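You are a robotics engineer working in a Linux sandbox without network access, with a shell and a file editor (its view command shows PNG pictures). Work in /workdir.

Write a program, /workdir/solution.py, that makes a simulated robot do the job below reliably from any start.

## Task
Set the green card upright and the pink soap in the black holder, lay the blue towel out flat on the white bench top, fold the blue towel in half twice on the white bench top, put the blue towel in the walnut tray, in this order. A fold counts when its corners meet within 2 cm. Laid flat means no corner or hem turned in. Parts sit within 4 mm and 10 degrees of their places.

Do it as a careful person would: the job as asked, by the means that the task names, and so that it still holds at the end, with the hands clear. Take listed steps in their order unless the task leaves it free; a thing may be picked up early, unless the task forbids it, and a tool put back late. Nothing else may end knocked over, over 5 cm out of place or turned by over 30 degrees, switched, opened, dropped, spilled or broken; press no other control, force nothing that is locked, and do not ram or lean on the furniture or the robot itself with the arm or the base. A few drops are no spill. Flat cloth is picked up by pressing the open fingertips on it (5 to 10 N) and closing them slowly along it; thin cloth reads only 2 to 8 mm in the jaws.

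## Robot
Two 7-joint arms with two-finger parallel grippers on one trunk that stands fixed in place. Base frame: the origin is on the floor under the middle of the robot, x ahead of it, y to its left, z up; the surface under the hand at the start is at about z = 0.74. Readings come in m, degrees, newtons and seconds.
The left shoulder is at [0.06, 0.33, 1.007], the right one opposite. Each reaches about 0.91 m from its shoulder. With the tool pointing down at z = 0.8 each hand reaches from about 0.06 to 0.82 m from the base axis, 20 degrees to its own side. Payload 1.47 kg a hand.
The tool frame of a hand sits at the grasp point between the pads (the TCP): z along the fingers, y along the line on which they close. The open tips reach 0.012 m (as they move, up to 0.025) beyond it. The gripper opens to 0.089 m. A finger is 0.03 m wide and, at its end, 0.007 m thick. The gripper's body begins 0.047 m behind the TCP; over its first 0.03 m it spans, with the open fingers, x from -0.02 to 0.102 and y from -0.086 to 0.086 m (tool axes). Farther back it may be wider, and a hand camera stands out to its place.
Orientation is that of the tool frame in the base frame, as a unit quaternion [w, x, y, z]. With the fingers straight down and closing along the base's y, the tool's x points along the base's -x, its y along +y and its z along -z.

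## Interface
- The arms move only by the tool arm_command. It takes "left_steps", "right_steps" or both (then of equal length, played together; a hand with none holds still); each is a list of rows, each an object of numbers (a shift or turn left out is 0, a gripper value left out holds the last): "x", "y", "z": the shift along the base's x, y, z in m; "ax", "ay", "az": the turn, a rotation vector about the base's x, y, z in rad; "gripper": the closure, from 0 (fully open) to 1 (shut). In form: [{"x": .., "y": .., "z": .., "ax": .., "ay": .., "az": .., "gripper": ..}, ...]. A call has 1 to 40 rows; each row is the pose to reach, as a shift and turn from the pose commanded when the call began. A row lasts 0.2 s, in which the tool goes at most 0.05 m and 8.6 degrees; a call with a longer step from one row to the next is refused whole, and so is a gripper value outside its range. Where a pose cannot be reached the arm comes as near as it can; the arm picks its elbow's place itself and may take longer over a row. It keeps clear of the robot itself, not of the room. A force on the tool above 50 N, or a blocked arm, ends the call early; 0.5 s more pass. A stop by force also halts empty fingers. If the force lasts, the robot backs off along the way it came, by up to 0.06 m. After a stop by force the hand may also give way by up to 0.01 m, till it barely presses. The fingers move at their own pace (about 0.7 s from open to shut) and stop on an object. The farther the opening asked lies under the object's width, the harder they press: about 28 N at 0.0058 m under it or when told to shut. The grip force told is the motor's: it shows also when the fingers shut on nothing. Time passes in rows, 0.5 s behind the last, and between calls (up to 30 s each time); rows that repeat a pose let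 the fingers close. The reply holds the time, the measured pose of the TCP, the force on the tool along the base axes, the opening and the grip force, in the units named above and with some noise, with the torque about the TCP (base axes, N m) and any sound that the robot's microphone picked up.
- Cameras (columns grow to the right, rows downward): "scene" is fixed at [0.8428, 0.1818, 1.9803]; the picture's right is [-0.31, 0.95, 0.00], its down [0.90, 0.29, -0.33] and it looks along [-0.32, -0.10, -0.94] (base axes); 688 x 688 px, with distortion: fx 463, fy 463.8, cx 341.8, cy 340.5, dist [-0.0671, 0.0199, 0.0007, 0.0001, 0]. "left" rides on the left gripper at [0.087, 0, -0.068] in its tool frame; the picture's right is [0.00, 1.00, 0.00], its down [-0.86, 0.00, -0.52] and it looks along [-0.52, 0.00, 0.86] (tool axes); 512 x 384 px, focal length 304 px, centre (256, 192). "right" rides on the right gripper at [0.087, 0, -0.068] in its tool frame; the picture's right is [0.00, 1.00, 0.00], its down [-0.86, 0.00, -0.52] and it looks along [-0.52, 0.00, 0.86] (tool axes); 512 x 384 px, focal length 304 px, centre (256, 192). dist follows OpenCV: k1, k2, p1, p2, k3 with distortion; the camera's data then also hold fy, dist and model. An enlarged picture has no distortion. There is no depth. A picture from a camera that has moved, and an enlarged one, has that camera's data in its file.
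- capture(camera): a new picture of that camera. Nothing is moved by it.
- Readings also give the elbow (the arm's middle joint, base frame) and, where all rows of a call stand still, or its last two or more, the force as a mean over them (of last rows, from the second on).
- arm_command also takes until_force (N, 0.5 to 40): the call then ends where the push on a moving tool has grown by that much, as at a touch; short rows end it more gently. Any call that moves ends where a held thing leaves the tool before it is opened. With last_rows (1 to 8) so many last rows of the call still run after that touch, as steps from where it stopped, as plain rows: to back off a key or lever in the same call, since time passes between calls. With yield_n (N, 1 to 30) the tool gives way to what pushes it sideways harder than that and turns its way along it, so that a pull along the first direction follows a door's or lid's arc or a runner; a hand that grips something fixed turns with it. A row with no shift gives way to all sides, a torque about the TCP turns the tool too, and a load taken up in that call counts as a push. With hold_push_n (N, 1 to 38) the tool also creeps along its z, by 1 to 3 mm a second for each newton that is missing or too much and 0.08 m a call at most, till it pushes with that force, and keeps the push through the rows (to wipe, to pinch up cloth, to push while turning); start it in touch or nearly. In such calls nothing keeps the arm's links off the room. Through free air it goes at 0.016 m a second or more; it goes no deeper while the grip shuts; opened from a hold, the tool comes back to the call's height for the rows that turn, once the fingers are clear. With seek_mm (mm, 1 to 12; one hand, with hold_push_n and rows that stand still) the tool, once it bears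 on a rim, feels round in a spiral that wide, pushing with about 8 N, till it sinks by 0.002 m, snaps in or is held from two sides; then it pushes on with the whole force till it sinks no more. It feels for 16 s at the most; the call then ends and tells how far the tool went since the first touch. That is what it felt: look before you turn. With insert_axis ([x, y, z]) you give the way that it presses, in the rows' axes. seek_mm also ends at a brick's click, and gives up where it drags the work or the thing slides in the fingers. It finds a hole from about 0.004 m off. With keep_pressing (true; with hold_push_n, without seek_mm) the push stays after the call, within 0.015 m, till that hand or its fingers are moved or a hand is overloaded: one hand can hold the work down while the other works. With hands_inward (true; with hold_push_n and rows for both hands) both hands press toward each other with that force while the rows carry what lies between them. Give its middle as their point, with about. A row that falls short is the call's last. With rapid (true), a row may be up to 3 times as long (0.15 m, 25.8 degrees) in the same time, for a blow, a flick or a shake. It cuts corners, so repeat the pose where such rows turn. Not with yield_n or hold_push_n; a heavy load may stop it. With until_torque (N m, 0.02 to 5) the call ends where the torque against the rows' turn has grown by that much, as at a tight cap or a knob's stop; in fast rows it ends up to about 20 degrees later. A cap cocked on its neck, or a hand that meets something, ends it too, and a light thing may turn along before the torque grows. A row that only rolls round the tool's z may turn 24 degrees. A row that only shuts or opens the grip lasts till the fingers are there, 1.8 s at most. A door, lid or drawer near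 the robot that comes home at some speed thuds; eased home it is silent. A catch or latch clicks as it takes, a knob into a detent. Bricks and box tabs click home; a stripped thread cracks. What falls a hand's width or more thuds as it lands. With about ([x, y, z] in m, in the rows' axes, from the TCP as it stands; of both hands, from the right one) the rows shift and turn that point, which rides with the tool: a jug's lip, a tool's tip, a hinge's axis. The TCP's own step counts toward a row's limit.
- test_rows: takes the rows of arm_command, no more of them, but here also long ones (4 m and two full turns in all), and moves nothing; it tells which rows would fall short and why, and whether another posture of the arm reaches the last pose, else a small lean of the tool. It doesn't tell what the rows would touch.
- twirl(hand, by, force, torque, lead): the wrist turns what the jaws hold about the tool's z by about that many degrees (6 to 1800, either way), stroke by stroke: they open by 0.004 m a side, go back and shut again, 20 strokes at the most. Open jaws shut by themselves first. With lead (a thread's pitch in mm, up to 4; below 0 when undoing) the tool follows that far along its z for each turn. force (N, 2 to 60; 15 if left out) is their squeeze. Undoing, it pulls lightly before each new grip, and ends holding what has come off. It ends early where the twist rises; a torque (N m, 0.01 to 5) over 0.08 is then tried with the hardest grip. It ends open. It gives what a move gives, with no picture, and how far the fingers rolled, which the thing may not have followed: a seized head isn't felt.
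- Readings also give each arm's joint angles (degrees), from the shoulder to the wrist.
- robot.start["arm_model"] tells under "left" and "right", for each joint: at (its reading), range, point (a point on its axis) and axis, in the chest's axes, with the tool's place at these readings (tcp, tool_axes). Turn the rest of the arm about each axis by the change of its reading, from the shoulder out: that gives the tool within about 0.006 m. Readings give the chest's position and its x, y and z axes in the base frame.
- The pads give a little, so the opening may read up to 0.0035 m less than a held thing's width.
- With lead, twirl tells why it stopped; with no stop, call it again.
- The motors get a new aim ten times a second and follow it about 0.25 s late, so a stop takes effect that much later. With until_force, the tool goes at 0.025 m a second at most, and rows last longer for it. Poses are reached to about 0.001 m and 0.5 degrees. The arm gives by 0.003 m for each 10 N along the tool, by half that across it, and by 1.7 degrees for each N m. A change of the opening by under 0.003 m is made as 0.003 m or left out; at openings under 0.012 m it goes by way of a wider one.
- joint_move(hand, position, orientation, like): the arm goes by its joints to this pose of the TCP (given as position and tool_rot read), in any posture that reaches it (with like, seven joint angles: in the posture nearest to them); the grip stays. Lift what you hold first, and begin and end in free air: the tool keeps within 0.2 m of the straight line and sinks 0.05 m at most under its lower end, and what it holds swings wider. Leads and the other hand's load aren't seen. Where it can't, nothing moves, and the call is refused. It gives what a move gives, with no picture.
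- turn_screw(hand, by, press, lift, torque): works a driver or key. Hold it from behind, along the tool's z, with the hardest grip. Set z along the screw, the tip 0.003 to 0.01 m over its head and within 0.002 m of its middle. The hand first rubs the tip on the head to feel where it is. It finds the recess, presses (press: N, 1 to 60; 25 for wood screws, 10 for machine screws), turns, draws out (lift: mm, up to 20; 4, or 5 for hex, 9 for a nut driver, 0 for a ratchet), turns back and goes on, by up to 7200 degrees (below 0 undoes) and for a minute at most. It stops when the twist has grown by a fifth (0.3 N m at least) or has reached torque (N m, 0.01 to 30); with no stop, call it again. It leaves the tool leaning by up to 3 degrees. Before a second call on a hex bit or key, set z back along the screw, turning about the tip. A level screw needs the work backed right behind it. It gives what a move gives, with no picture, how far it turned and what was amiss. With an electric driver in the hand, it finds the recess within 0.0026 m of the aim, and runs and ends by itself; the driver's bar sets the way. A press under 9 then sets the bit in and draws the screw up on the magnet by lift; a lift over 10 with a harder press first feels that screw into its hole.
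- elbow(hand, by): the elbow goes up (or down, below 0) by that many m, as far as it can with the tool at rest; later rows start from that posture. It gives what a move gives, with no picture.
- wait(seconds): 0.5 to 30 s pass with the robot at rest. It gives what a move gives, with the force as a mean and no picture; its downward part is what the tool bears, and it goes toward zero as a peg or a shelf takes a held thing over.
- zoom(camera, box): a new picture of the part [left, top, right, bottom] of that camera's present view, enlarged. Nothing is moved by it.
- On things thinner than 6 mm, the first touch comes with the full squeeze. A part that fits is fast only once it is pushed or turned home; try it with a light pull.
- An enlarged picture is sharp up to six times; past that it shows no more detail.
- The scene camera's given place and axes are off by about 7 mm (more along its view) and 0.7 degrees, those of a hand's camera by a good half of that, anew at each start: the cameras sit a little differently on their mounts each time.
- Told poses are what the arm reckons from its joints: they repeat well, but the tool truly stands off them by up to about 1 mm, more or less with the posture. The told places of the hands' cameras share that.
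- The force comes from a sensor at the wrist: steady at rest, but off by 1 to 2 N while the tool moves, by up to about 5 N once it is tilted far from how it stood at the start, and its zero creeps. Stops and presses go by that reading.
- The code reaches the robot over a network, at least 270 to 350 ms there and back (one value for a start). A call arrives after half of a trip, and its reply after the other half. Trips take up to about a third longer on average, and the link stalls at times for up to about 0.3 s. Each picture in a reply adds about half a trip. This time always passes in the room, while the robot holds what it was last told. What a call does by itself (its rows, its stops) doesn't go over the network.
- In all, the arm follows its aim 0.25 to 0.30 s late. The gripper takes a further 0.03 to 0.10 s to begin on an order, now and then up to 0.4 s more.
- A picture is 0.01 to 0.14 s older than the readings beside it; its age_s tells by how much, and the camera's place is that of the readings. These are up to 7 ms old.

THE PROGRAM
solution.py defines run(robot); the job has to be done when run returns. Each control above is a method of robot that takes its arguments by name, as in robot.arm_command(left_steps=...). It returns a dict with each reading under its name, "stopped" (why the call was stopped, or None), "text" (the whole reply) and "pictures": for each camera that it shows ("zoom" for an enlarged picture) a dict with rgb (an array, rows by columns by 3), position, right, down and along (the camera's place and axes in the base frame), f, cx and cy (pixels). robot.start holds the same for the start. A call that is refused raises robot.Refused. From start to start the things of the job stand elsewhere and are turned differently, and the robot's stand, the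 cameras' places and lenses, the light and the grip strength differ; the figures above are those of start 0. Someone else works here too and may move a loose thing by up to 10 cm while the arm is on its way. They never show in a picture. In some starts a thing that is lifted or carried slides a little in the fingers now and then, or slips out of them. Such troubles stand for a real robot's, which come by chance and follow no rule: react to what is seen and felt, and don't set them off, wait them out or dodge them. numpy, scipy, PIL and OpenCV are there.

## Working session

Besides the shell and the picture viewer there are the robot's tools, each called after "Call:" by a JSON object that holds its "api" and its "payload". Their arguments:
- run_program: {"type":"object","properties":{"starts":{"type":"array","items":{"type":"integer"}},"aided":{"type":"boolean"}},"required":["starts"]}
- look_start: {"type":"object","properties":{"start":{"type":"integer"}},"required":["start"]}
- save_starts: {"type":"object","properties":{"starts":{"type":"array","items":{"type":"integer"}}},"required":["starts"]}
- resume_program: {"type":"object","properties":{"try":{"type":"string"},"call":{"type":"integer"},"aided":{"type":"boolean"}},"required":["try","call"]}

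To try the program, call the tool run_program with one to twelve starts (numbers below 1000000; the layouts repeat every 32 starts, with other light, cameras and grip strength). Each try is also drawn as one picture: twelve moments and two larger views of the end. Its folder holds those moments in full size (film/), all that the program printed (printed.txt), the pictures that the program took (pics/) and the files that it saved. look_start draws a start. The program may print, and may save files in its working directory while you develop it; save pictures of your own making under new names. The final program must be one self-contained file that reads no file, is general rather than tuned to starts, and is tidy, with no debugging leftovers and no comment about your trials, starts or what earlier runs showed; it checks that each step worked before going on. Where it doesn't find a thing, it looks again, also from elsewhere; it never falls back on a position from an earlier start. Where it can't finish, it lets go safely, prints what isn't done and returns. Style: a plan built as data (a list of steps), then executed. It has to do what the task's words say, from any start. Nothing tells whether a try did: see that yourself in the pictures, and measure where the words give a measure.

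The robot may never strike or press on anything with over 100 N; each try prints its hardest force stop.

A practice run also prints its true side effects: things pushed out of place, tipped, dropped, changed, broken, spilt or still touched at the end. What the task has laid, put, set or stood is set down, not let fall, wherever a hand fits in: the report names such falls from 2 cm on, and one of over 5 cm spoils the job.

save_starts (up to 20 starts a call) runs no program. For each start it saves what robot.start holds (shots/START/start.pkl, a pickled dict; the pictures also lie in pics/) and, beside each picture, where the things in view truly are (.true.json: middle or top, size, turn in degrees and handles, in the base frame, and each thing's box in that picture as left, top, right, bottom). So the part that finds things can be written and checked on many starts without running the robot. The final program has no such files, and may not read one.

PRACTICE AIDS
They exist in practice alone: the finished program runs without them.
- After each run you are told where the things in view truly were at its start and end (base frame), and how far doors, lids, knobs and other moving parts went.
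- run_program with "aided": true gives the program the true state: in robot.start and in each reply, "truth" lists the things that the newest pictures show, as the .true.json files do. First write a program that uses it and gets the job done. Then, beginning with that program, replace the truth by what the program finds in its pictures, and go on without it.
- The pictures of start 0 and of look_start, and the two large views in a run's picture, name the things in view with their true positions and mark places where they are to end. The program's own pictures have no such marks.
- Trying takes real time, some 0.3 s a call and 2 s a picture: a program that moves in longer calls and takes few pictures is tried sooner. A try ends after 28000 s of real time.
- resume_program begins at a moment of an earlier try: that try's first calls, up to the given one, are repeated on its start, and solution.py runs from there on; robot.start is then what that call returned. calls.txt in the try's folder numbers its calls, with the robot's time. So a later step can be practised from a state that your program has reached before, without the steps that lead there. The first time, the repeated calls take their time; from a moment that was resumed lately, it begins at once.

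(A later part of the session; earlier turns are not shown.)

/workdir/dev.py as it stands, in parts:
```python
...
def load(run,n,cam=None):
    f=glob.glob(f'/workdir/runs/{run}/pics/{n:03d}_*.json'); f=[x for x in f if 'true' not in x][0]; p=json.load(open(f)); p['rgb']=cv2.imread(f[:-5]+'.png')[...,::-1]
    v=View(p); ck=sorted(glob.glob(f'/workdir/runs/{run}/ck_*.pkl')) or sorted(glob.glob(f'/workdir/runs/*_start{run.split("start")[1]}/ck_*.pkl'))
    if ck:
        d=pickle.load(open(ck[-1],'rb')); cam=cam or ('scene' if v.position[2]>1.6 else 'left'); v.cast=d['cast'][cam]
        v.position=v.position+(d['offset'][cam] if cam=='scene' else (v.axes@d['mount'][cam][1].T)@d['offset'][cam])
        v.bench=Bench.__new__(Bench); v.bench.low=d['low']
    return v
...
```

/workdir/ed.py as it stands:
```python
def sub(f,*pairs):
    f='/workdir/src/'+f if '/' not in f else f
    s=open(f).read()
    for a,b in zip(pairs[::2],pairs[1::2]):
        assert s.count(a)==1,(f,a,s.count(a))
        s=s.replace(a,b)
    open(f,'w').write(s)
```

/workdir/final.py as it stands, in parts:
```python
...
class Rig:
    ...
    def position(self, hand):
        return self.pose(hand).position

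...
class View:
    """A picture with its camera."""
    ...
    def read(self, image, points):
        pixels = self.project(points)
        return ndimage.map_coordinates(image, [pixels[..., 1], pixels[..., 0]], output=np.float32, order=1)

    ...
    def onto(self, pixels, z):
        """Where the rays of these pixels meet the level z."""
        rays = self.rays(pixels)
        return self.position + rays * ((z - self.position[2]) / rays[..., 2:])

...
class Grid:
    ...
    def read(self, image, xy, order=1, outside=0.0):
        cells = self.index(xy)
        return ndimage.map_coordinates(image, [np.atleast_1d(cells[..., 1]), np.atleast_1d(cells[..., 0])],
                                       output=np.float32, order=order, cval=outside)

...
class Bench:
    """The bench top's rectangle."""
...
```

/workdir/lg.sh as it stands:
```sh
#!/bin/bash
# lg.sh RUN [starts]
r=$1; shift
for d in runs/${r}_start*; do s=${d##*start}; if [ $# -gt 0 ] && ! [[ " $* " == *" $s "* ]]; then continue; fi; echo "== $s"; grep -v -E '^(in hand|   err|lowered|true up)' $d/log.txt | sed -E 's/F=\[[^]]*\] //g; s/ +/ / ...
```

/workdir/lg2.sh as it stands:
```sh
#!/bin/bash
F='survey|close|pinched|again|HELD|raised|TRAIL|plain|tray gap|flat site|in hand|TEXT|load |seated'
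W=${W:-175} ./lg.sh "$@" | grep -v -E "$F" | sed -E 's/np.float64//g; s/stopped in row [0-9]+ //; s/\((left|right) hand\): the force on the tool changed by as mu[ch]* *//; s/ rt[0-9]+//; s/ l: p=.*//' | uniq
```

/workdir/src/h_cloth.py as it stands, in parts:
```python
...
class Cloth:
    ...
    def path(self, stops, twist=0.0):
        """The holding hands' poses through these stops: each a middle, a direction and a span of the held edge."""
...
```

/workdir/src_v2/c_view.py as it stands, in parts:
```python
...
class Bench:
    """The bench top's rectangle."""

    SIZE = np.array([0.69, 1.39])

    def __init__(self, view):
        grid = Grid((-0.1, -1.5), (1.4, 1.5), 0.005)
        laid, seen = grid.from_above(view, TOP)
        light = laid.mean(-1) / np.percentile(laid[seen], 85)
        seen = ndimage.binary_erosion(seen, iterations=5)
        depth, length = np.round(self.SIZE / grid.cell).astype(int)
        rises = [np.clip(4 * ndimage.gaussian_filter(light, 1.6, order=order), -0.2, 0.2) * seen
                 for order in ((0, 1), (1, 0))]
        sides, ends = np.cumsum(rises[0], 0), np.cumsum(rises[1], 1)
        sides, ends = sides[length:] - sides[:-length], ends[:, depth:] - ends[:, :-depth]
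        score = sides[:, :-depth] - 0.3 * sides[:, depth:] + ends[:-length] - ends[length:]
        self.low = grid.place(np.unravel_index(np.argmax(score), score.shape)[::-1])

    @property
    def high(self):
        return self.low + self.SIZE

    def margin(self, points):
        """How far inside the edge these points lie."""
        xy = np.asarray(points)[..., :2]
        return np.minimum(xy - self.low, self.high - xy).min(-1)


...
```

```bash
cd /workdir; python3 -c "
import json
for t in json.load(open('shots/0/pics/000_scene.true.json'))['things']: print(str(t)[:300])
"
cat > t52.py <<'E'
exec(open('/workdir/dev.py').read())
def loadp(f):
    p=json.load(open(f)); p['rgb']=cv2.imread(f[:-5]+'.png')[...,::-1]; return View(p)
seen={}
for f in sorted(glob.glob('runs/*/pics/004_scene.json')+glob.glob('runs/*/pics/003_scene.json')+glob.glob('runs/*/pics/005_scene.json')):
    s=int(f.split('/')[1].split('_start')[1].split('_')[0])
    if os.path.exists(os.path.dirname(f)+'/000_scene.json'): seen.setdefault(s,f)
out=[]
for s,f in sorted(seen.items(),key=lambda x:x[0]%32):
    v=loadp(f); b=Bench(v); v0=loadp(os.path.dirname(f)+'/000_scene.json'); b0=Bench(v0)
    T={t['name']:t for t in json.load(open(f'shots/{s%32}/pics/000_scene.true.json'))['things']}
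    mid=v.onto(v.centre,TOP)
    print(s%32,s,(b.low+b.SIZE/2).round(2),(b0.low+b.SIZE/2).round(2),'axis',mid[:2].round(2),'cam',v.position.round(2),'towel',np.round(T['blue towel']['centre'][:2],2) if 'blue towel' in T else None)
E
python3 t52.py
```

```text
{'name': 'black holder', 'centre': [0.545, 0.366, 0.755], 'size': [0.104, 0.092, 0.03], 'yaw': 51.0, 'tilt': 0, 'foot_top_z': [0.74, 0.77], 'box': [418, 380, 471, 432]}
{'name': 'green card', 'centre': [0.683, 0.277, 0.783], 'size': [0.09, 0.002, 0.07], 'yaw': -99.0, 'tilt': 0, 'foot_top_z': [0.748, 0.818], 'box': [384, 433, 418, 453]}
{'name': 'pink soap', 'centre': [0.591, 0.164, 0.749], 'size': [0.055, 0.035, 0.019], 'yaw': -106.0, 'tilt': 0, 'foot_top_z': [0.74, 0.759], 'box': [356, 389, 379, 411]}
{'name': 'blue towel', 'centre': [0.577, -0.051, 0.759], 'corners': [[0.671, 0.107, 0.744], [0.653, 0.103, 0.743], [0.453, -0.066, 0.753], [0.592, -0.163, 0.767]], 'top_z': 0.807, 'own_corners': [[0.514, -0.07, 0.743], [0.627, -0.151, 0.743], [0.671, 0.107, 0.744], [0.453, -0.066, 0.753]], 'lies_ope
{'name': 'white bench top', 'top': [0.729, -0.1, 0.74], 'size': [1.39, 0.69], 'yaw': -90.0}
{'name': 'tray', 'top': [0.62, -0.424, 0.745], 'size': [0.213, 0.298], 'yaw': -72.0}
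{'name': 'walnut tray', 'centre': [0.62, -0.424, 0.752], 'size': [0.225, 0.31, 0.024], 'yaw': -72.0, 'tilt': 0, 'foot_top_z': [0.74, 0.764], 'box': [120, 295, 211, 402]}
0 32 [ 0.74 -0.1 ] [ 0.74 -0.1 ] axis [ 0.52 -0.07] cam [ 0.96 -0.27  2.22] towel [ 0.58 -0.05]
1 33 [0.57 0.04] [0.57 0.04] axis [ 0.38 -0.05] cam [0.49 0.11 1.93] towel [0.43 0.09]
2 34 [ 0.52 -0.01] [ 0.52 -0.01] axis [ 0.29 -0.04] cam [ 0.52 -0.07  1.9 ] towel [0.37 0.05]
2 66 [0.52 0.01] [0.52 0.01] axis [ 0.29 -0.01] cam [ 0.6  -0.16  1.95] towel [0.37 0.05]
3 35 [ 0.52 -0.01] [0.52 0.  ] axis [ 0.38 -0.06] cam [ 0.5  -0.1   1.96] towel [0.36 0.01]
3 3 [ 0.52 -0.02] [ 0.52 -0.01] axis [ 0.28 -0.04] cam [0.7  0.09 1.91] towel [0.36 0.01]
4 4 [ 0.57 -0.07] [ 0.57 -0.07] axis [ 0.33 -0.11] cam [0.49 0.01 2.02] towel [ 0.39 -0.01]
4 100 [ 0.55 -0.06] [ 0.56 -0.07] axis [ 0.4  -0.05] cam [0.51 0.11 1.91] towel [ 0.39 -0.01]
5 37 [0.64 0.02] [0.64 0.02] axis [ 0.4  -0.03] cam [ 0.67 -0.15  1.89] towel [0.48 0.01]
5 101 [ 0.62 -0.02] [ 0.64 -0.02] axis [ 0.38 -0.04] cam [0.72 0.06 1.89] towel [0.48 0.01]
6 6 [0.64 0.26] [0.64 0.26] axis [0.35 0.27] cam [0.79 0.31 1.88] towel [0.42 0.3 ]
6 70 [0.63 0.26] [0.63 0.26] axis [0.37 0.27] cam [0.73 0.32 2.26] towel [0.42 0.3 ]
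7 7 [0.63 0.23] [0.63 0.23] axis [0.42 0.2 ] cam [0.59 0.15 1.85] towel [0.52 0.28]
7 71 [0.62 0.24] [0.6  0.24] axis [0.41 0.26] cam [ 0.54 -0.08  1.8 ] towel [0.52 0.28]
8 40 [ 0.56 -0.14] [ 0.56 -0.04] axis [0.32 0.  ] cam [ 0.24 -0.06  1.86] towel [ 0.4  -0.13]
8 8 [ 0.57 -0.12] [ 0.57 -0.14] axis [ 0.37 -0.08] cam [ 0.47 -0.28  1.85] towel [ 0.4  -0.13]
8 72 [ 0.56 -0.17] [ 0.56 -0.17] axis [ 0.36 -0.05] cam [ 0.31 -0.2   2.22] towel [ 0.4  -0.13]
9 41 [0.7  0.27] [0.7  0.27] axis [0.47 0.25] cam [0.58 0.41 1.86] towel [0.6 0.3]
9 9 [0.66 0.31] [0.66 0.31] axis [0.44 0.27] cam [0.62 0.6  1.82] towel [0.6 0.3]
9 73 [0.66 0.33] [0.66 0.32] axis [0.46 0.34] cam [0.53 0.56 1.83] towel [0.6 0.3]
10 10 [0.57 0.21] [0.57 0.21] axis [0.37 0.11] cam [ 0.63 -0.06  1.81] towel [0.42 0.2 ]
12 12 [ 0.57 -0.15] [ 0.56 -0.15] axis [ 0.38 -0.12] cam [ 0.6  -0.31  1.89] towel [ 0.42 -0.05]
12 76 [ 0.56 -0.14] [ 0.56 -0.14] axis [ 0.4 -0.1] cam [ 0.48 -0.34  1.9 ] towel [ 0.42 -0.05]
14 14 [ 0.74 -0.1 ] [ 0.74 -0.1 ] axis [ 0.54 -0.02] cam [0.7  0.12 2.  ] towel [ 0.56 -0.1 ]
14 78 [ 0.74 -0.1 ] [ 0.74 -0.1 ] axis [0.52 0.11] cam [0.8  0.09 1.98] towel [ 0.56 -0.1 ]
15 15 [ 0.58 -0.09] [ 0.58 -0.09] axis [ 0.37 -0.05] cam [ 0.72 -0.09  1.94] towel [ 0.46 -0.06]
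15 47 [ 0.58 -0.02] [ 0.58 -0.02] axis [ 0.42 -0.11] cam [ 0.28 -0.18  1.98] towel [ 0.46 -0.06]
18 50 [0.62 0.01] [0.62 0.  ] axis [ 0.4  -0.01] cam [ 0.73 -0.24  1.85] towel [0.48 0.09]
19 19 [ 0.52 -0.08] [ 0.52 -0.08] axis [ 0.38 -0.12] cam [ 0.74 -0.29  1.87] towel [ 0.48 -0.05]
19 83 [ 0.55 -0.1 ] [ 0.55 -0.1 ] axis [ 0.31 -0.09] cam [ 0.43 -0.18  1.95] towel [ 0.48 -0.05]
20 20 [ 0.72 -0.11] [ 0.73 -0.11] axis [ 0.51 -0.06] cam [ 0.67 -0.23  1.92] towel [ 0.61 -0.02]
20 52 [ 0.74 -0.12] [ 0.74 -0.12] axis [ 0.51 -0.03] cam [0.62 0.25 2.  ] towel [ 0.61 -0.02]
21 21 [0.68 0.16] [0.68 0.15] axis [0.48 0.07] cam [ 0.83 -0.08  1.86] towel [0.51 0.19]
22 22 [ 0.56 -0.05] [ 0.56 -0.04] axis [ 0.39 -0.05] cam [ 0.76 -0.18  1.93] towel [ 0.48 -0.02]
23 55 [ 0.72 -0.15] [0.72 0.46] axis [ 0.5  -0.03] cam [ 0.46 -0.07  1.99] towel [0.54 0.01]
24 56 [ 0.7  -0.07] [ 0.7  -0.07] axis [0.48 0.05] cam [ 0.63 -0.03  1.88] towel [ 0.51 -0.02]
24 24 [ 0.69 -0.06] [ 0.69 -0.05] axis [0.48 0.01] cam [ 0.68 -0.27  2.2 ] towel [ 0.51 -0.02]
25 57 [0.61 0.01] [0.6  0.01] axis [ 0.45 -0.03] cam [ 0.5  -0.18  1.92] towel [0.46 0.03]
26 26 [0.52 0.01] [0.52 0.  ] axis [0.32 0.01] cam [0.13 0.27 1.81] towel [0.37 0.06]
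26 58 [ 0.53 -0.01] [0.53 0.  ] axis [0.4  0.04] cam [ 0.02 -0.03  1.81] towel [0.37 0.06]
26 90 [ 0.54 -0.4 ] [0.53 0.16] axis [0.38 0.01] cam [-0.04  0.02  1.79] towel [0.37 0.06]
27 27 [ 0.67 -0.24] [ 0.67 -0.24] axis [ 0.47 -0.17] cam [ 0.76 -0.03  2.02] towel [ 0.5 -0.2]
27 91 [ 0.66 -0.27] [ 0.66 -0.28] axis [ 0.54 -0.15] cam [ 0.83 -0.36  1.86] towel [ 0.5 -0.2]
28 28 [0.59 0.21] [0.59 0.21] axis [0.34 0.15] cam [0.78 0.13 1.85] towel [0.53 0.26]
29 61 [ 0.72 -0.41] [ 0.72 -0.41] axis [ 0.44 -0.33] cam [ 0.53 -0.1   2.12] towel [ 0.6  -0.31]
29 29 [ 0.72 -0.41] [ 0.72 -0.41] axis [ 0.43 -0.33] cam [ 0.52 -0.11  2.13] towel [ 0.6  -0.31]
29 93 [ 0.73 -0.41] [ 0.73 -0.41] axis [ 0.43 -0.34] cam [ 0.77 -0.38  2.27] towel [ 0.6  -0.31]
30 62 [ 0.8  -0.17] [ 0.8  -0.17] axis [ 0.52 -0.19] cam [1.   0.21 2.21] towel [ 0.63 -0.12]
31 31 [0.6 0.3] [0.59 0.31] axis [0.36 0.26] cam [0.64 0.28 1.84] towel [0.41 0.35]
31 95 [0.58 0.32] [0.58 0.32] axis [0.4 0.2] cam [0.55 0.05 1.84] towel [0.41 0.35]
```

```bash
cd /workdir; python3 - <<'E'
import cv2,numpy as np
a=[cv2.imread(f) for f in ('runs/136_start90/pics/004_scene.png',)+tuple(__import__('glob').glob('runs/*_start55/pics/000_scene.png')[:1])]
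cv2.imwrite('v/a.png',np.hstack(a))
E
```

```text
(no output)
```

View /workdir/v/a.png

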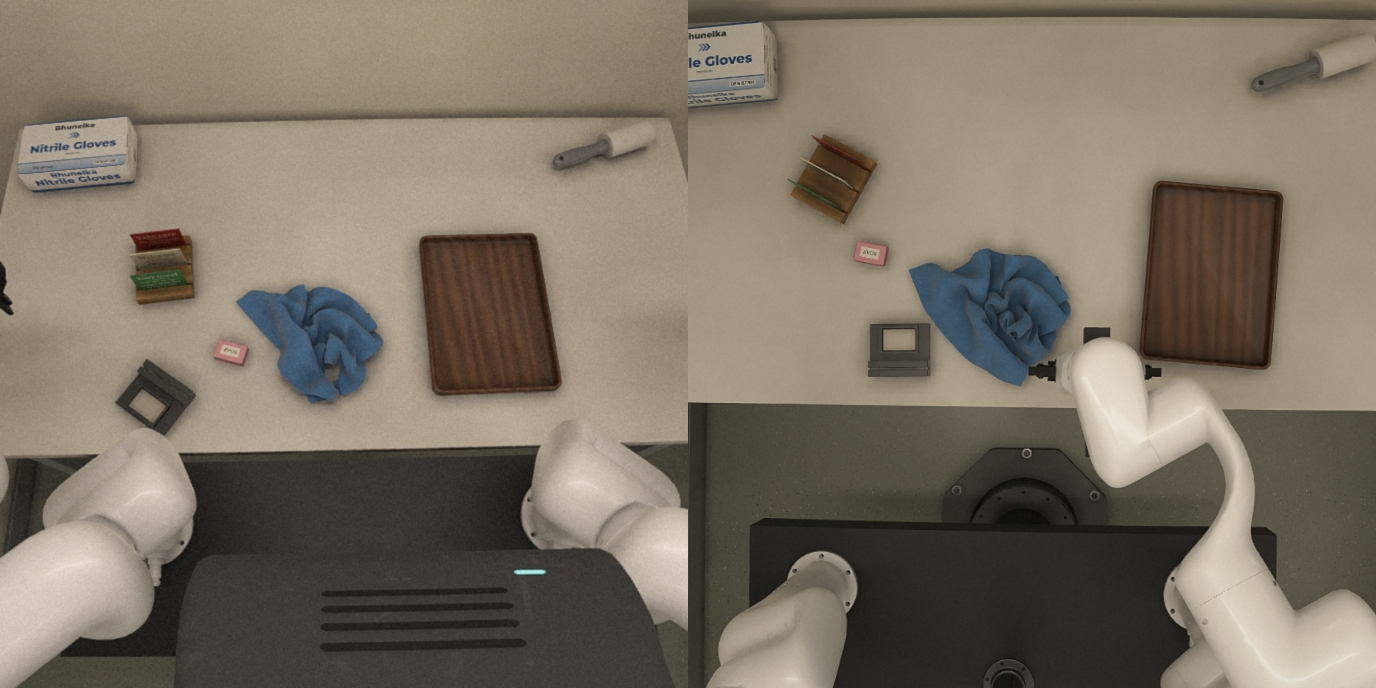

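```bash
cd /workdir; python3 - <<'E'
from ed import sub
sub('c_view.py','''        sides, ends = np.cumsum(rises[0], 0), np.cumsum(rises[1], 1)
        sides, ends = sides[length:] - sides[:-length], ends[:, depth:] - ends[:, :-depth]
        score = sides[:, :-depth] - 0.3 * sides[:, depth:] + ends[:-length] - ends[length:]
''','''        sides, ends, shown = np.cumsum(rises[0], 0), np.cumsum(rises[1], 1), np.cumsum(seen, 1)
        sides = sides[length:] - sides[:-length]
        ends, shown = (sums[:, depth:] - sums[:, :-depth] for sums in (ends, shown))
        aside = grid.low[1] + np.arange(len(sides)) * grid.cell + self.SIZE[1] / 2 - view.onto(view.centre, TOP)[1]
        score = (sides[:, :-depth] - 0.3 * sides[:, depth:] + ends[:-length] - ends[length:]
                 - 0.025 * (shown[:-length] + shown[length:]) - (aside[:, None] / 0.12) ** 2)
''','''"""The bench top's rectangle."""''','''"""The bench top's rectangle. Where its ends are out of view, it lies around the middle of the picture."""''')
E
sed -i "s/'towel',np.round.*$/'true',np.round(T['white bench top']['top'][:2],2),'ERR' if max(abs((b.low+b.SIZE\/2)-T['white bench top']['top'][:2]).max(),abs((b0.low+b.SIZE\/2)-T['white bench top']['top'][:2]).max())>0.035 else '')/" t52.py; python3 t52.py | grep ERR
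cat > t53.py <<'E'
exec(open('/workdir/dev.py').read())
def loadp(f):
    p=json.load(open(f)); p['rgb']=cv2.imread(f[:-5]+'.png')[...,::-1]; return View(p)
for s in range(32):
    b=Bench(loadp(f'shots/{s}/pics/000_scene.json')); T={t['name']:t for t in json.load(open(f'shots/{s%32}/pics/000_scene.true.json'))['things']}
    print(s,((b.low+b.SIZE/2-T['white bench top']['top'][:2])*1000).round(),end='; ')
E
python3 t53.py
```

```text
8 40 [ 0.56 -0.14] [ 0.56 -0.04] axis [0.32 0.  ] cam [ 0.24 -0.06  1.86] true [ 0.58 -0.15] ERR
15 15 [ 0.58 -0.09] [ 0.58 -0.09] axis [ 0.37 -0.05] cam [ 0.72 -0.09  1.94] true [ 0.58 -0.05] ERR
0 [-24.  10.]; 1 [ -4. -20.]; 2 [-24.   0.]; 3 [ -4. -10.]; 4 [ -4. -15.]; 5 [ 1. 15.]; 6 [6. 5.]; 7 [  1. -20.]; 8 [-4. 15.]; 9 [-24.  15.]; 10 [-9. 15.]; 11 [ -9. -20.]; 12 [-14.   5.]; 13 [-4.  5.]; 14 [16. -5.]; 15 [  1. -35.]; 16 [ 1. -5.]; 17 [ 6. 15.]; 18 [-9. -5.]; 19 [-9. 25.]; 20 [  1. -10.]; 21 [6. 5.]; 22 [-14.  10.]; 23 [-4. 10.]; 24 [11. -0.]; 25 [ 21. -30.]; 26 [-4.  0.]; 27 [-9. 15.]; 28 [11. 15.]; 29 [-14. -10.]; 30 [  1. -10.]; 31 [11.  5.]; 
```

```bash
cd /workdir; W=120 ./lg2.sh 136 66 72 | grep -v -E 'layers|OVER|TRUE|sides|carrier|pull|second fold' | awk '/STEP 3/{p=1} /^==/{p=0;print} p' | cut -c1-110 | head -190
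```

```text
== 66
[128] CK 66 STEP 3 lay the blue towel out flat
[133] look 69 area 0.26 open 0.27 | 2.2 #0 d45 | 2.7 #2 d2
 pair 99 []
[158] look 78 area 0.37 open 0.37 | 0.2 #1 d3
 second 7.0 [7.5 7. ]
[186.6] stretched 0.454
 wide right {'left': ((0.1), [0.47, 0.0], 180), 'right': ((0.1), [0.47, 0.0], 180)}
[200] look 92 area 0.49 open 0.49 | 0.0 #0 d3 | 0.0 #2 d3 | 4.0 #3 d0
 second 0.5 [2.2 0.5]
[226.8] stretched 0.240
[243] look 108 area 0.69 open 0.69 | 0.0 #3 d7 | 0.2 #0 d6 | 4.9 #1 d8
 flat? [-82. -76. -34. -30. -84. -71.] 0.985 1.01
FAILED lay the blue towel out flat
[243] CK 108 STEP 3 lay the blue towel out flat
[243] look 109 area 0.69 open 0.69 | 0.0 #3 d7 | 0.4 #0 d6 | 5.2 #1 d8
 pair 9.0 [25.3 9. ]
[280.5] stretched 0.400
 wide left {'left': ((0.4), [0.55, -0.04], 60), 'right': ((0.6), [0.49, -0.0], -140)}
[303] look 126 area 0.97 open 0.96 | 0.0 #3 d7 | 0.0 #1 d7 | 0.0 #2 d7
 second 1.0 [2.6 1. ]
[324.6] stretched 0.230
[339] look 142 area 0.80 open 0.79 | 0.0 #1 d6 | 0.0 #2 d7 | 5.0 #0 d8
 flat? [ -2. 7. -50. -154. -135. -35.] 0.985 1.166
FAILED lay the blue towel out flat
[339] CK 142 STEP 3 lay the blue towel out flat
[339] look 143 area 0.80 open 0.79 | 0.0 #2 d6 | 0.0 #1 d6 | 4.9 #0 d7
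 pair 15.8 [15.8 25.5]
[377.7] stretched 0.404
 wide right {'left': ((0.4), [0.56, -0.05], 60), 'right': ((0.7), [0.49, -0.0], -140)}
[400] look 160 area 0.96 open 0.97 | 0.0 #0 d6 | 0.7 #2 d5
 second 3.9 [ 3.9 110.4]
[424.4] stretched 0.204
[439] look 176 area 0.79 open 0.77 | 0.0 #3 d7 | 1.1 #1 d48 | 2.7 #0 d6 | 4.3 #2 d30
 flat? [-32. 0. -58. -46. -39. -49.] 0.985 1.011
FAILED lay the blue towel out flat
[439] CK 176 STEP 3 lay the blue towel out flat
[439] look 177 area 0.79 open 0.77 | 0.0 #3 d6 | 1.2 #1 d48 | 2.3 #0 d6 | 4.0 #2 d30
 pair 10.9 [10.9 14. 32.5 12.7]
[481.6] stretched 0.500
 wide left {'left': ((0.1), [0.48, -0.04], 40), 'right': ((0.2), [0.48, -0.01], 180)}
[497] look 193 area 0.58 open 0.58 | 0.0 #2 d6 | 0.1 #0 d6 | 5.4 #1 d8
 second 0.9 [2.7 0.9]
[517.1] stretched 0.237
[538] look 210 area 0.88 open 0.87 | 0.0 #1 d6 | 0.1 #0 d6 | 5.2 #2 d20
 flat? [ 4. -12. -32. -49. -39. -28.] 0.985 1.027
FAILED lay the blue towel out flat
[538] CK 210 STEP 3 lay the blue towel out flat
[538] look 211 area 0.88 open 0.87 | 0.0 #1 d6 | 0.2 #0 d6 | 4.9 #2 d20
 pair 1.8 [1.8]
[568.9] stretched 0.263
[586] look 230 area 1.03 open 1.0 | 0.0 #2 d6 | 0.0 #1 d7 | 0.2 #0 d7 | 0.4 #3 d6
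 flat? [-1. 4. -4. 1. 3. -2.] 0.999 1.031
[586] CK 230 STEP 4 fold the blue towel in half
[586] look 231 area 1.03 open 1.0 | 0.0 #3 d6 | 0.0 #2 d6 | 0.0 #0 d7 | 0.1 #1 d7
[624] look 248 area 0.51 open 0.51 | 0.0 #2 d6 | 0.0 #1 d214 | 0.1 #3 d7 | 0.3 #0 d220
[624] look 251 area 0.51 open 0.51 | 0.0 #2 d7 | 0.0 #1 d214 | 0.1 #3 d7 | 0.5 #0 d220
[624] look 252 area 0.51 open 0.51 | 0.0 #2 d6 | 0.0 #1 d214 | 0.1 #3 d7 | 0.5 #0 d220
 overhang 6.7
[668] look 270 area 0.26 open 0.27 | 0.0 #1 d139 | 0.3 #1 d255 | 3.1 #3 d2 | 3.9 #0 d218
[668] look 272 area 0.26 open 0.27 | 0.1 #1 d139 | 0.3 #1 d256 | 3.0 #0 d3 | 3.9 #0 d219
[668] look 273 area 0.26 open 0.27 | 0.0 #1 d139 | 0.9 #1 d256 | 3.1 #0 d3 | 4.8 #0 d218
[698] look 285 area 0.24 open 0.25 | 0.6 #1 d136 | 3.1 #3 d1 | 3.5 #0 d204
[698] look 287 area 0.25 open 0.25 | 0.6 #1 d136 | 3.0 #0 d206 | 3.1 #3 d2 | 4.5 #1 d249
[698] look 288 area 0.24 open 0.25 | 3.1 #3 d1 | 4.6 #0 d203 | 4.8 #1 d249 | 4.9 #1 d136
[725] look 301 area 0.24 open 0.24 | 1.7 #1 d136 | 3.0 #3 d2 | 5.2 #2 d217
[725] look 302 area 0.24 open 0.24 | 2.2 #1 d137 | 3.0 #3 d2
[725] look 303 area 0.24 open 0.24 | 1.9 #1 d137 | 3.0 #3 d3
 flat? [-154. -240. -145. -218. -273. -275.] 0.985 1.06
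[725] CK 303 STEP 3 lay the blue towel out flat
[725] look 304 area 0.24 open 0.24 | 3.0 #3 d2 | 4.6 #1 d135 | 5.6 #2 d217
[758] look 315 area 0.20 open 0.24 | 4.1 #2 d114 | 4.7 #0 d96
 second 11.5 [11.5 12.1]
[778.7] stretched 0.222
[796] look 332 area 0.35 open 0.35 | 0.1 #3 d162 | 4.3 #1 d6
 flat? [-111. -210. -20. -284. -260. -218.] 0.985 1.123
FAILED lay the blue towel out flat
[796] CK 332 STEP 3 lay the blue towel out flat
[796] look 333 area 0.35 open 0.35 | 0.1 #3 d161 | 4.2 #1 d6
 pair 99 []
[828] look 344 area 0.33 open 0.33 | 0.0 #0 d6 | 0.2 #3 d55
 second 1.2 [7. 4.5 2.9 1.2]
[849.8] stretched 0.295
 wide right {'left': ((0.2), [0.51, -0.03], 40), 'right': ((0.3), [0.47, -0.01], -120)}
[869] look 359 area 0.61 open 0.66 | 0.0 #0 d6
 second 99 []
[880] look 363 area 0.47 open 0.54 | 0.3 #1 d6 | 3.3 #0 d3
 second 5.6 [ 5.6 7.1 12.9 11.3]
[909.9] stretched 0.460
 wide left {'left': ((0.1), [0.48, -0.04], 40), 'right': ((0.1), [0.48, -0.0], 180)}
[925] look 377 area 0.59 open 0.6 | 0.1 #2 d6 | 0.6 #3 d8 | 0.9 #0 d7
 second 2.5 [4.5 2.5]
[947.6] stretched 0.234
[966] look 395 area 0.41 open 0.4 | 2.2 #0 d7 | 4.5 #3 d8 | 4.7 #1 d6 | 5.6 #3 d24
 flat? [-148. -241. -36. -73. -256. -135.] 0.985 1.092
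FAILED lay the blue towel out flat
[966] CK 395 STEP 3 lay the blue towel out flat
[966] look 396 area 0.41 open 0.4 | 2.1 #0 d7 | 4.4 #3 d8 | 5.0 #1 d6 | 5.0 #3 d25
 pair 99 []
[999] look 406 area 0.42 open 0.45 | 2.0 #2 d71 | 3.8 #2 d7
 second 9.0 [10.4 9. 12.6 14.1]
[1019.9] stretched 0.478
 wide right {'left': ((0.1), [0.48, -0.04], 40), 'right': ((0.2), [0.47, -0.0], 180)}
[1036] look 419 area 0.60 open 0.61 | 0.2 #1 d6 | 3.2 #2 d7 | 4.3 #3 d6 | 5.0 #2 d73
 second 0.7 [2.5 0.7]
[1057.1] stretched 0.226
[1076] look 437 area 0.89 open 0.88 | 0.0 #1 d6 | 0.0 #2 d9
 flat? [ 7. -75. -45. 7. -12. -71.] 0.985 1.088
FAILED lay the blue towel out flat
[1076] CK 437 STEP 3 lay the blue towel out flat
[1076] look 438 area 0.89 open 0.88 | 0.0 #2 d8 | 0.0 #1 d6
 pair 9.1 [ 9.1 11.5]
[1112.2] stretched 0.407
 wide left {'left': ((0.4), [0.56, -0.05], 60), 'right': ((0.7), [0.51, -0.02], -120)}
[1129] look 454 area 0.98 open 0.97 | 0.0 #1 d6 | 0.1 #3 d6 | 0.4 #0 d7
 second 1.2 [2.7 1.2]
[1146.8] stretched 0.240
[1164] look 470 area 0.86 open 0.85 | 0.1 #1 d8 | 0.4 #0 d7 | 2.6 #3 d35 | 3.7 #2 d5
 flat? [ 2. -28. -37. -50. -52. -33.] 0.985 1.035
FAILED lay the blue towel out flat
[1164] CK 470 STEP 3 lay the blue towel out flat
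[1164] look 471 area 0.86 open 0.85 | 0.1 #1 d8 | 0.3 #0 d7 | 2.9 #3 d34 | 3.3 #2 d5
 pair 2.3 [2.3]
[1193.5] stretched 0.262
[1209] look 488 area 1.03 open 1.0 | 0.0 #3 d7 | 0.1 #2 d7 | 0.1 #1 d6 | 0.2 #0 d6
 flat? [-0. 4. -4. 0. -0. 2.] 0.998 1.035
[1209] CK 488 STEP 4 fold the blue towel in half
[1209] look 489 area 1.03 open 1.0 | 0.0 #1 d6 | 0.0 #3 d7 | 0.1 #0 d6 | 0.2 #2 d7
[1241] look 506 area 0.51 open 0.51 | 0.0 #2 d6 | 0.1 #1 d219 | 0.3 #0 d210 | 2.5 #3 d6
[1241] look 509 area 0.51 open 0.51 | 0.0 #1 d219 | 0.0 #2 d7 | 0.0 #0 d210 | 0.2 #3 d8
[1241] look 510 area 0.51 open 0.51 | 0.0 #1 d219 | 0.0 #2 d7 | 0.0 #0 d210 | 0.1 #3 d8
 overhang 1.4
[1286] look 528 area 0.26 open 0.27 | 0.0 #0 d139 | 0.2 #0 d255 | 1.4 #0 d218 | 3.1 #3 d5
[1286] look 530 area 0.26 open 0.27 | 0.1 #0 d139 | 0.2 #0 d256 | 1.5 #0 d220
[1286] look 531 area 0.26 open 0.27 | 0.0 #0 d138 | 0.2 #0 d255 | 1.3 #0 d219 | 3.0 #3 d4
[1317] look 543 area 0.25 open 0.26 | 0.2 #0 d138 | 0.5 #1 d218 | 0.9 #0 d253 | 3.1 #3 d5
[1317] look 545 area 0.26 open 0.26 | 0.1 #0 d138 | 0.5 #0 d254 | 0.6 #1 d219 | 3.0 #3 d5
[1317] look 546 area 0.26 open 0.26 | 0.3 #1 d218 | 0.4 #0 d139 | 0.8 #0 d253 | 3.1 #3 d5
[1343] look 559 area 0.25 open 0.27 | 0.1 #0 d137 | 0.4 #1 d218 | 2.8 #0 d254 | 3.0 #3 d7
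[1343] CK 560 STEP 6 put the blue towel in the walnut t
STOPPED
== 72
[124] CK 66 STEP 3 lay the blue towel out flat
[130] look 69 area 0.32 open 0.33 | 0.5 #2 d3 | 2.5 #3 d4 | 5.4 #0 d37
 pair 99 []
[154] look 79 area 0.42 open 0.45 | 0.0 #0 d3 | 2.7 #3 d93
 second 6.7 [ 7.2 6.7 23.9 165. ]
[185.2] stretched 0.491
 wide left {'left': ((0.3), [0.54, -0.1], 170), 'right': ((0.9), [0.57, -0.1], -130)}
[202] look 94 area 0.55 open 0.58 | 0.1 #1 d2 | 0.3 #3 d4
 second 0.6 [0.6 2.2]
[225.2] stretched 0.245
[243] look 111 area 0.98 open 0.99 | 0.0 #2 d7 | 0.1 #3 d7 | 0.1 #1 d5 | 0.2 #0 d5
 flat? [ 3. 1. -3. -1. -9. 9.] 0.986 1.012
[243] CK 111 STEP 4 fold the blue towel in half
[243] look 112 area 0.98 open 0.99 | 0.0 #2 d7 | 0.1 #3 d7 | 0.1 #1 d5 | 0.2 #0 d5
[275] look 129 area 0.50 open 0.5 | 0.0 #0 d4 | 0.0 #2 d7 | 0.0 #1 d217 | 0.8 #3 d206
[275] look 132 area 0.50 open 0.5 | 0.0 #0 d4 | 0.0 #2 d7 | 0.0 #1 d217 | 0.6 #3 d206
[275] look 133 area 0.50 open 0.5 | 0.0 #0 d4 | 0.0 #2 d7 | 0.0 #1 d217 | 0.7 #3 d206
 overhang 8.0
[321] look 150 area 0.26 open 0.27 | 0.7 #1 d137 | 1.5 #1 d255 | 3.0 #2 d4 | 5.8 #1 d209
[321] look 152 area 0.26 open 0.27 | 0.8 #1 d136 | 1.8 #1 d253 | 3.0 #2 d4 | 4.1 #1 d208
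[321] look 153 area 0.26 open 0.27 | 0.6 #1 d137 | 1.7 #1 d254 | 3.0 #2 d4 | 5.7 #1 d209
[352] look 165 area 0.25 open 0.26 | 1.6 #1 d242 | 3.0 #2 d4 | 3.3 #1 d139 | 5.1 #1 d214
[352] look 167 area 0.25 open 0.26 | 1.5 #1 d241 | 3.0 #2 d6 | 3.1 #1 d138 | 3.5 #1 d213
[352] look 168 area 0.25 open 0.26 | 1.6 #1 d242 | 3.0 #2 d5 | 3.2 #1 d140 | 3.6 #1 d214
[380] look 181 area 0.25 open 0.26 | 0.8 #3 d117 | 3.0 #1 d209 | 3.4 #1 d237 | 4.9 #0 d4
[380] look 182 area 0.25 open 0.26 | 0.8 #3 d116 | 3.0 #1 d209 | 3.2 #1 d236 | 4.8 #0 d4
[380] look 183 area 0.25 open 0.26 | 0.9 #3 d116 | 3.0 #1 d208 | 3.5 #1 d233 | 4.8 #0 d5
 flat? [-152. -229. -144. -219. -269. -268.] 0.985 1.061
[380] CK 183 STEP 3 lay the blue towel out flat
[380] look 184 area 0.25 open 0.26 | 1.0 #3 d117 | 2.9 #1 d236 | 3.0 #1 d209 | 5.0 #0 d3
[414] look 194 area 0.16 open 0.22 | 3.8 #0 d101
 second 11.5 [11.5 27. ]
[438.2] stretched 0.264
[456] look 211 area 0.37 open 0.37 | 3.0 #3 d7
 flat? [ -95. -188. 18. -314. -237. -218.] 0.985 1.133
FAILED lay the blue towel out flat
[456] CK 211 STEP 3 lay the blue towel out flat
[456] look 212 area 0.37 open 0.37 | 3.0 #3 d7
 pair 99 []
[486] look 223 area 0.39 open 0.45 | 0.4 #0 d7 | 2.2 #1 d128
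 second 5.7 [ 5.7 7.2 10.9 13.5]
[508.8] stretched 0.387
 wide left {'left': ((0.5), [0.55, -0.12], 50), 'right': ((3.0), [0.58, -0.09], -120)}
[530] look 238 area 0.80 open 0.83 | 0.0 #2 d7 | 0.0 #1 d9 | 1.9 #3 d71
 second 0.9 [2.6 0.9]
[555.4] stretched 0.238
[570] look 254 area 0.65 open 0.65 | 0.0 #2 d8 | 0.1 #1 d8 | 2.9 #0 d1
 flat? [-139. -22. -57. -48. -115. -51.] 0.985 1.119
```

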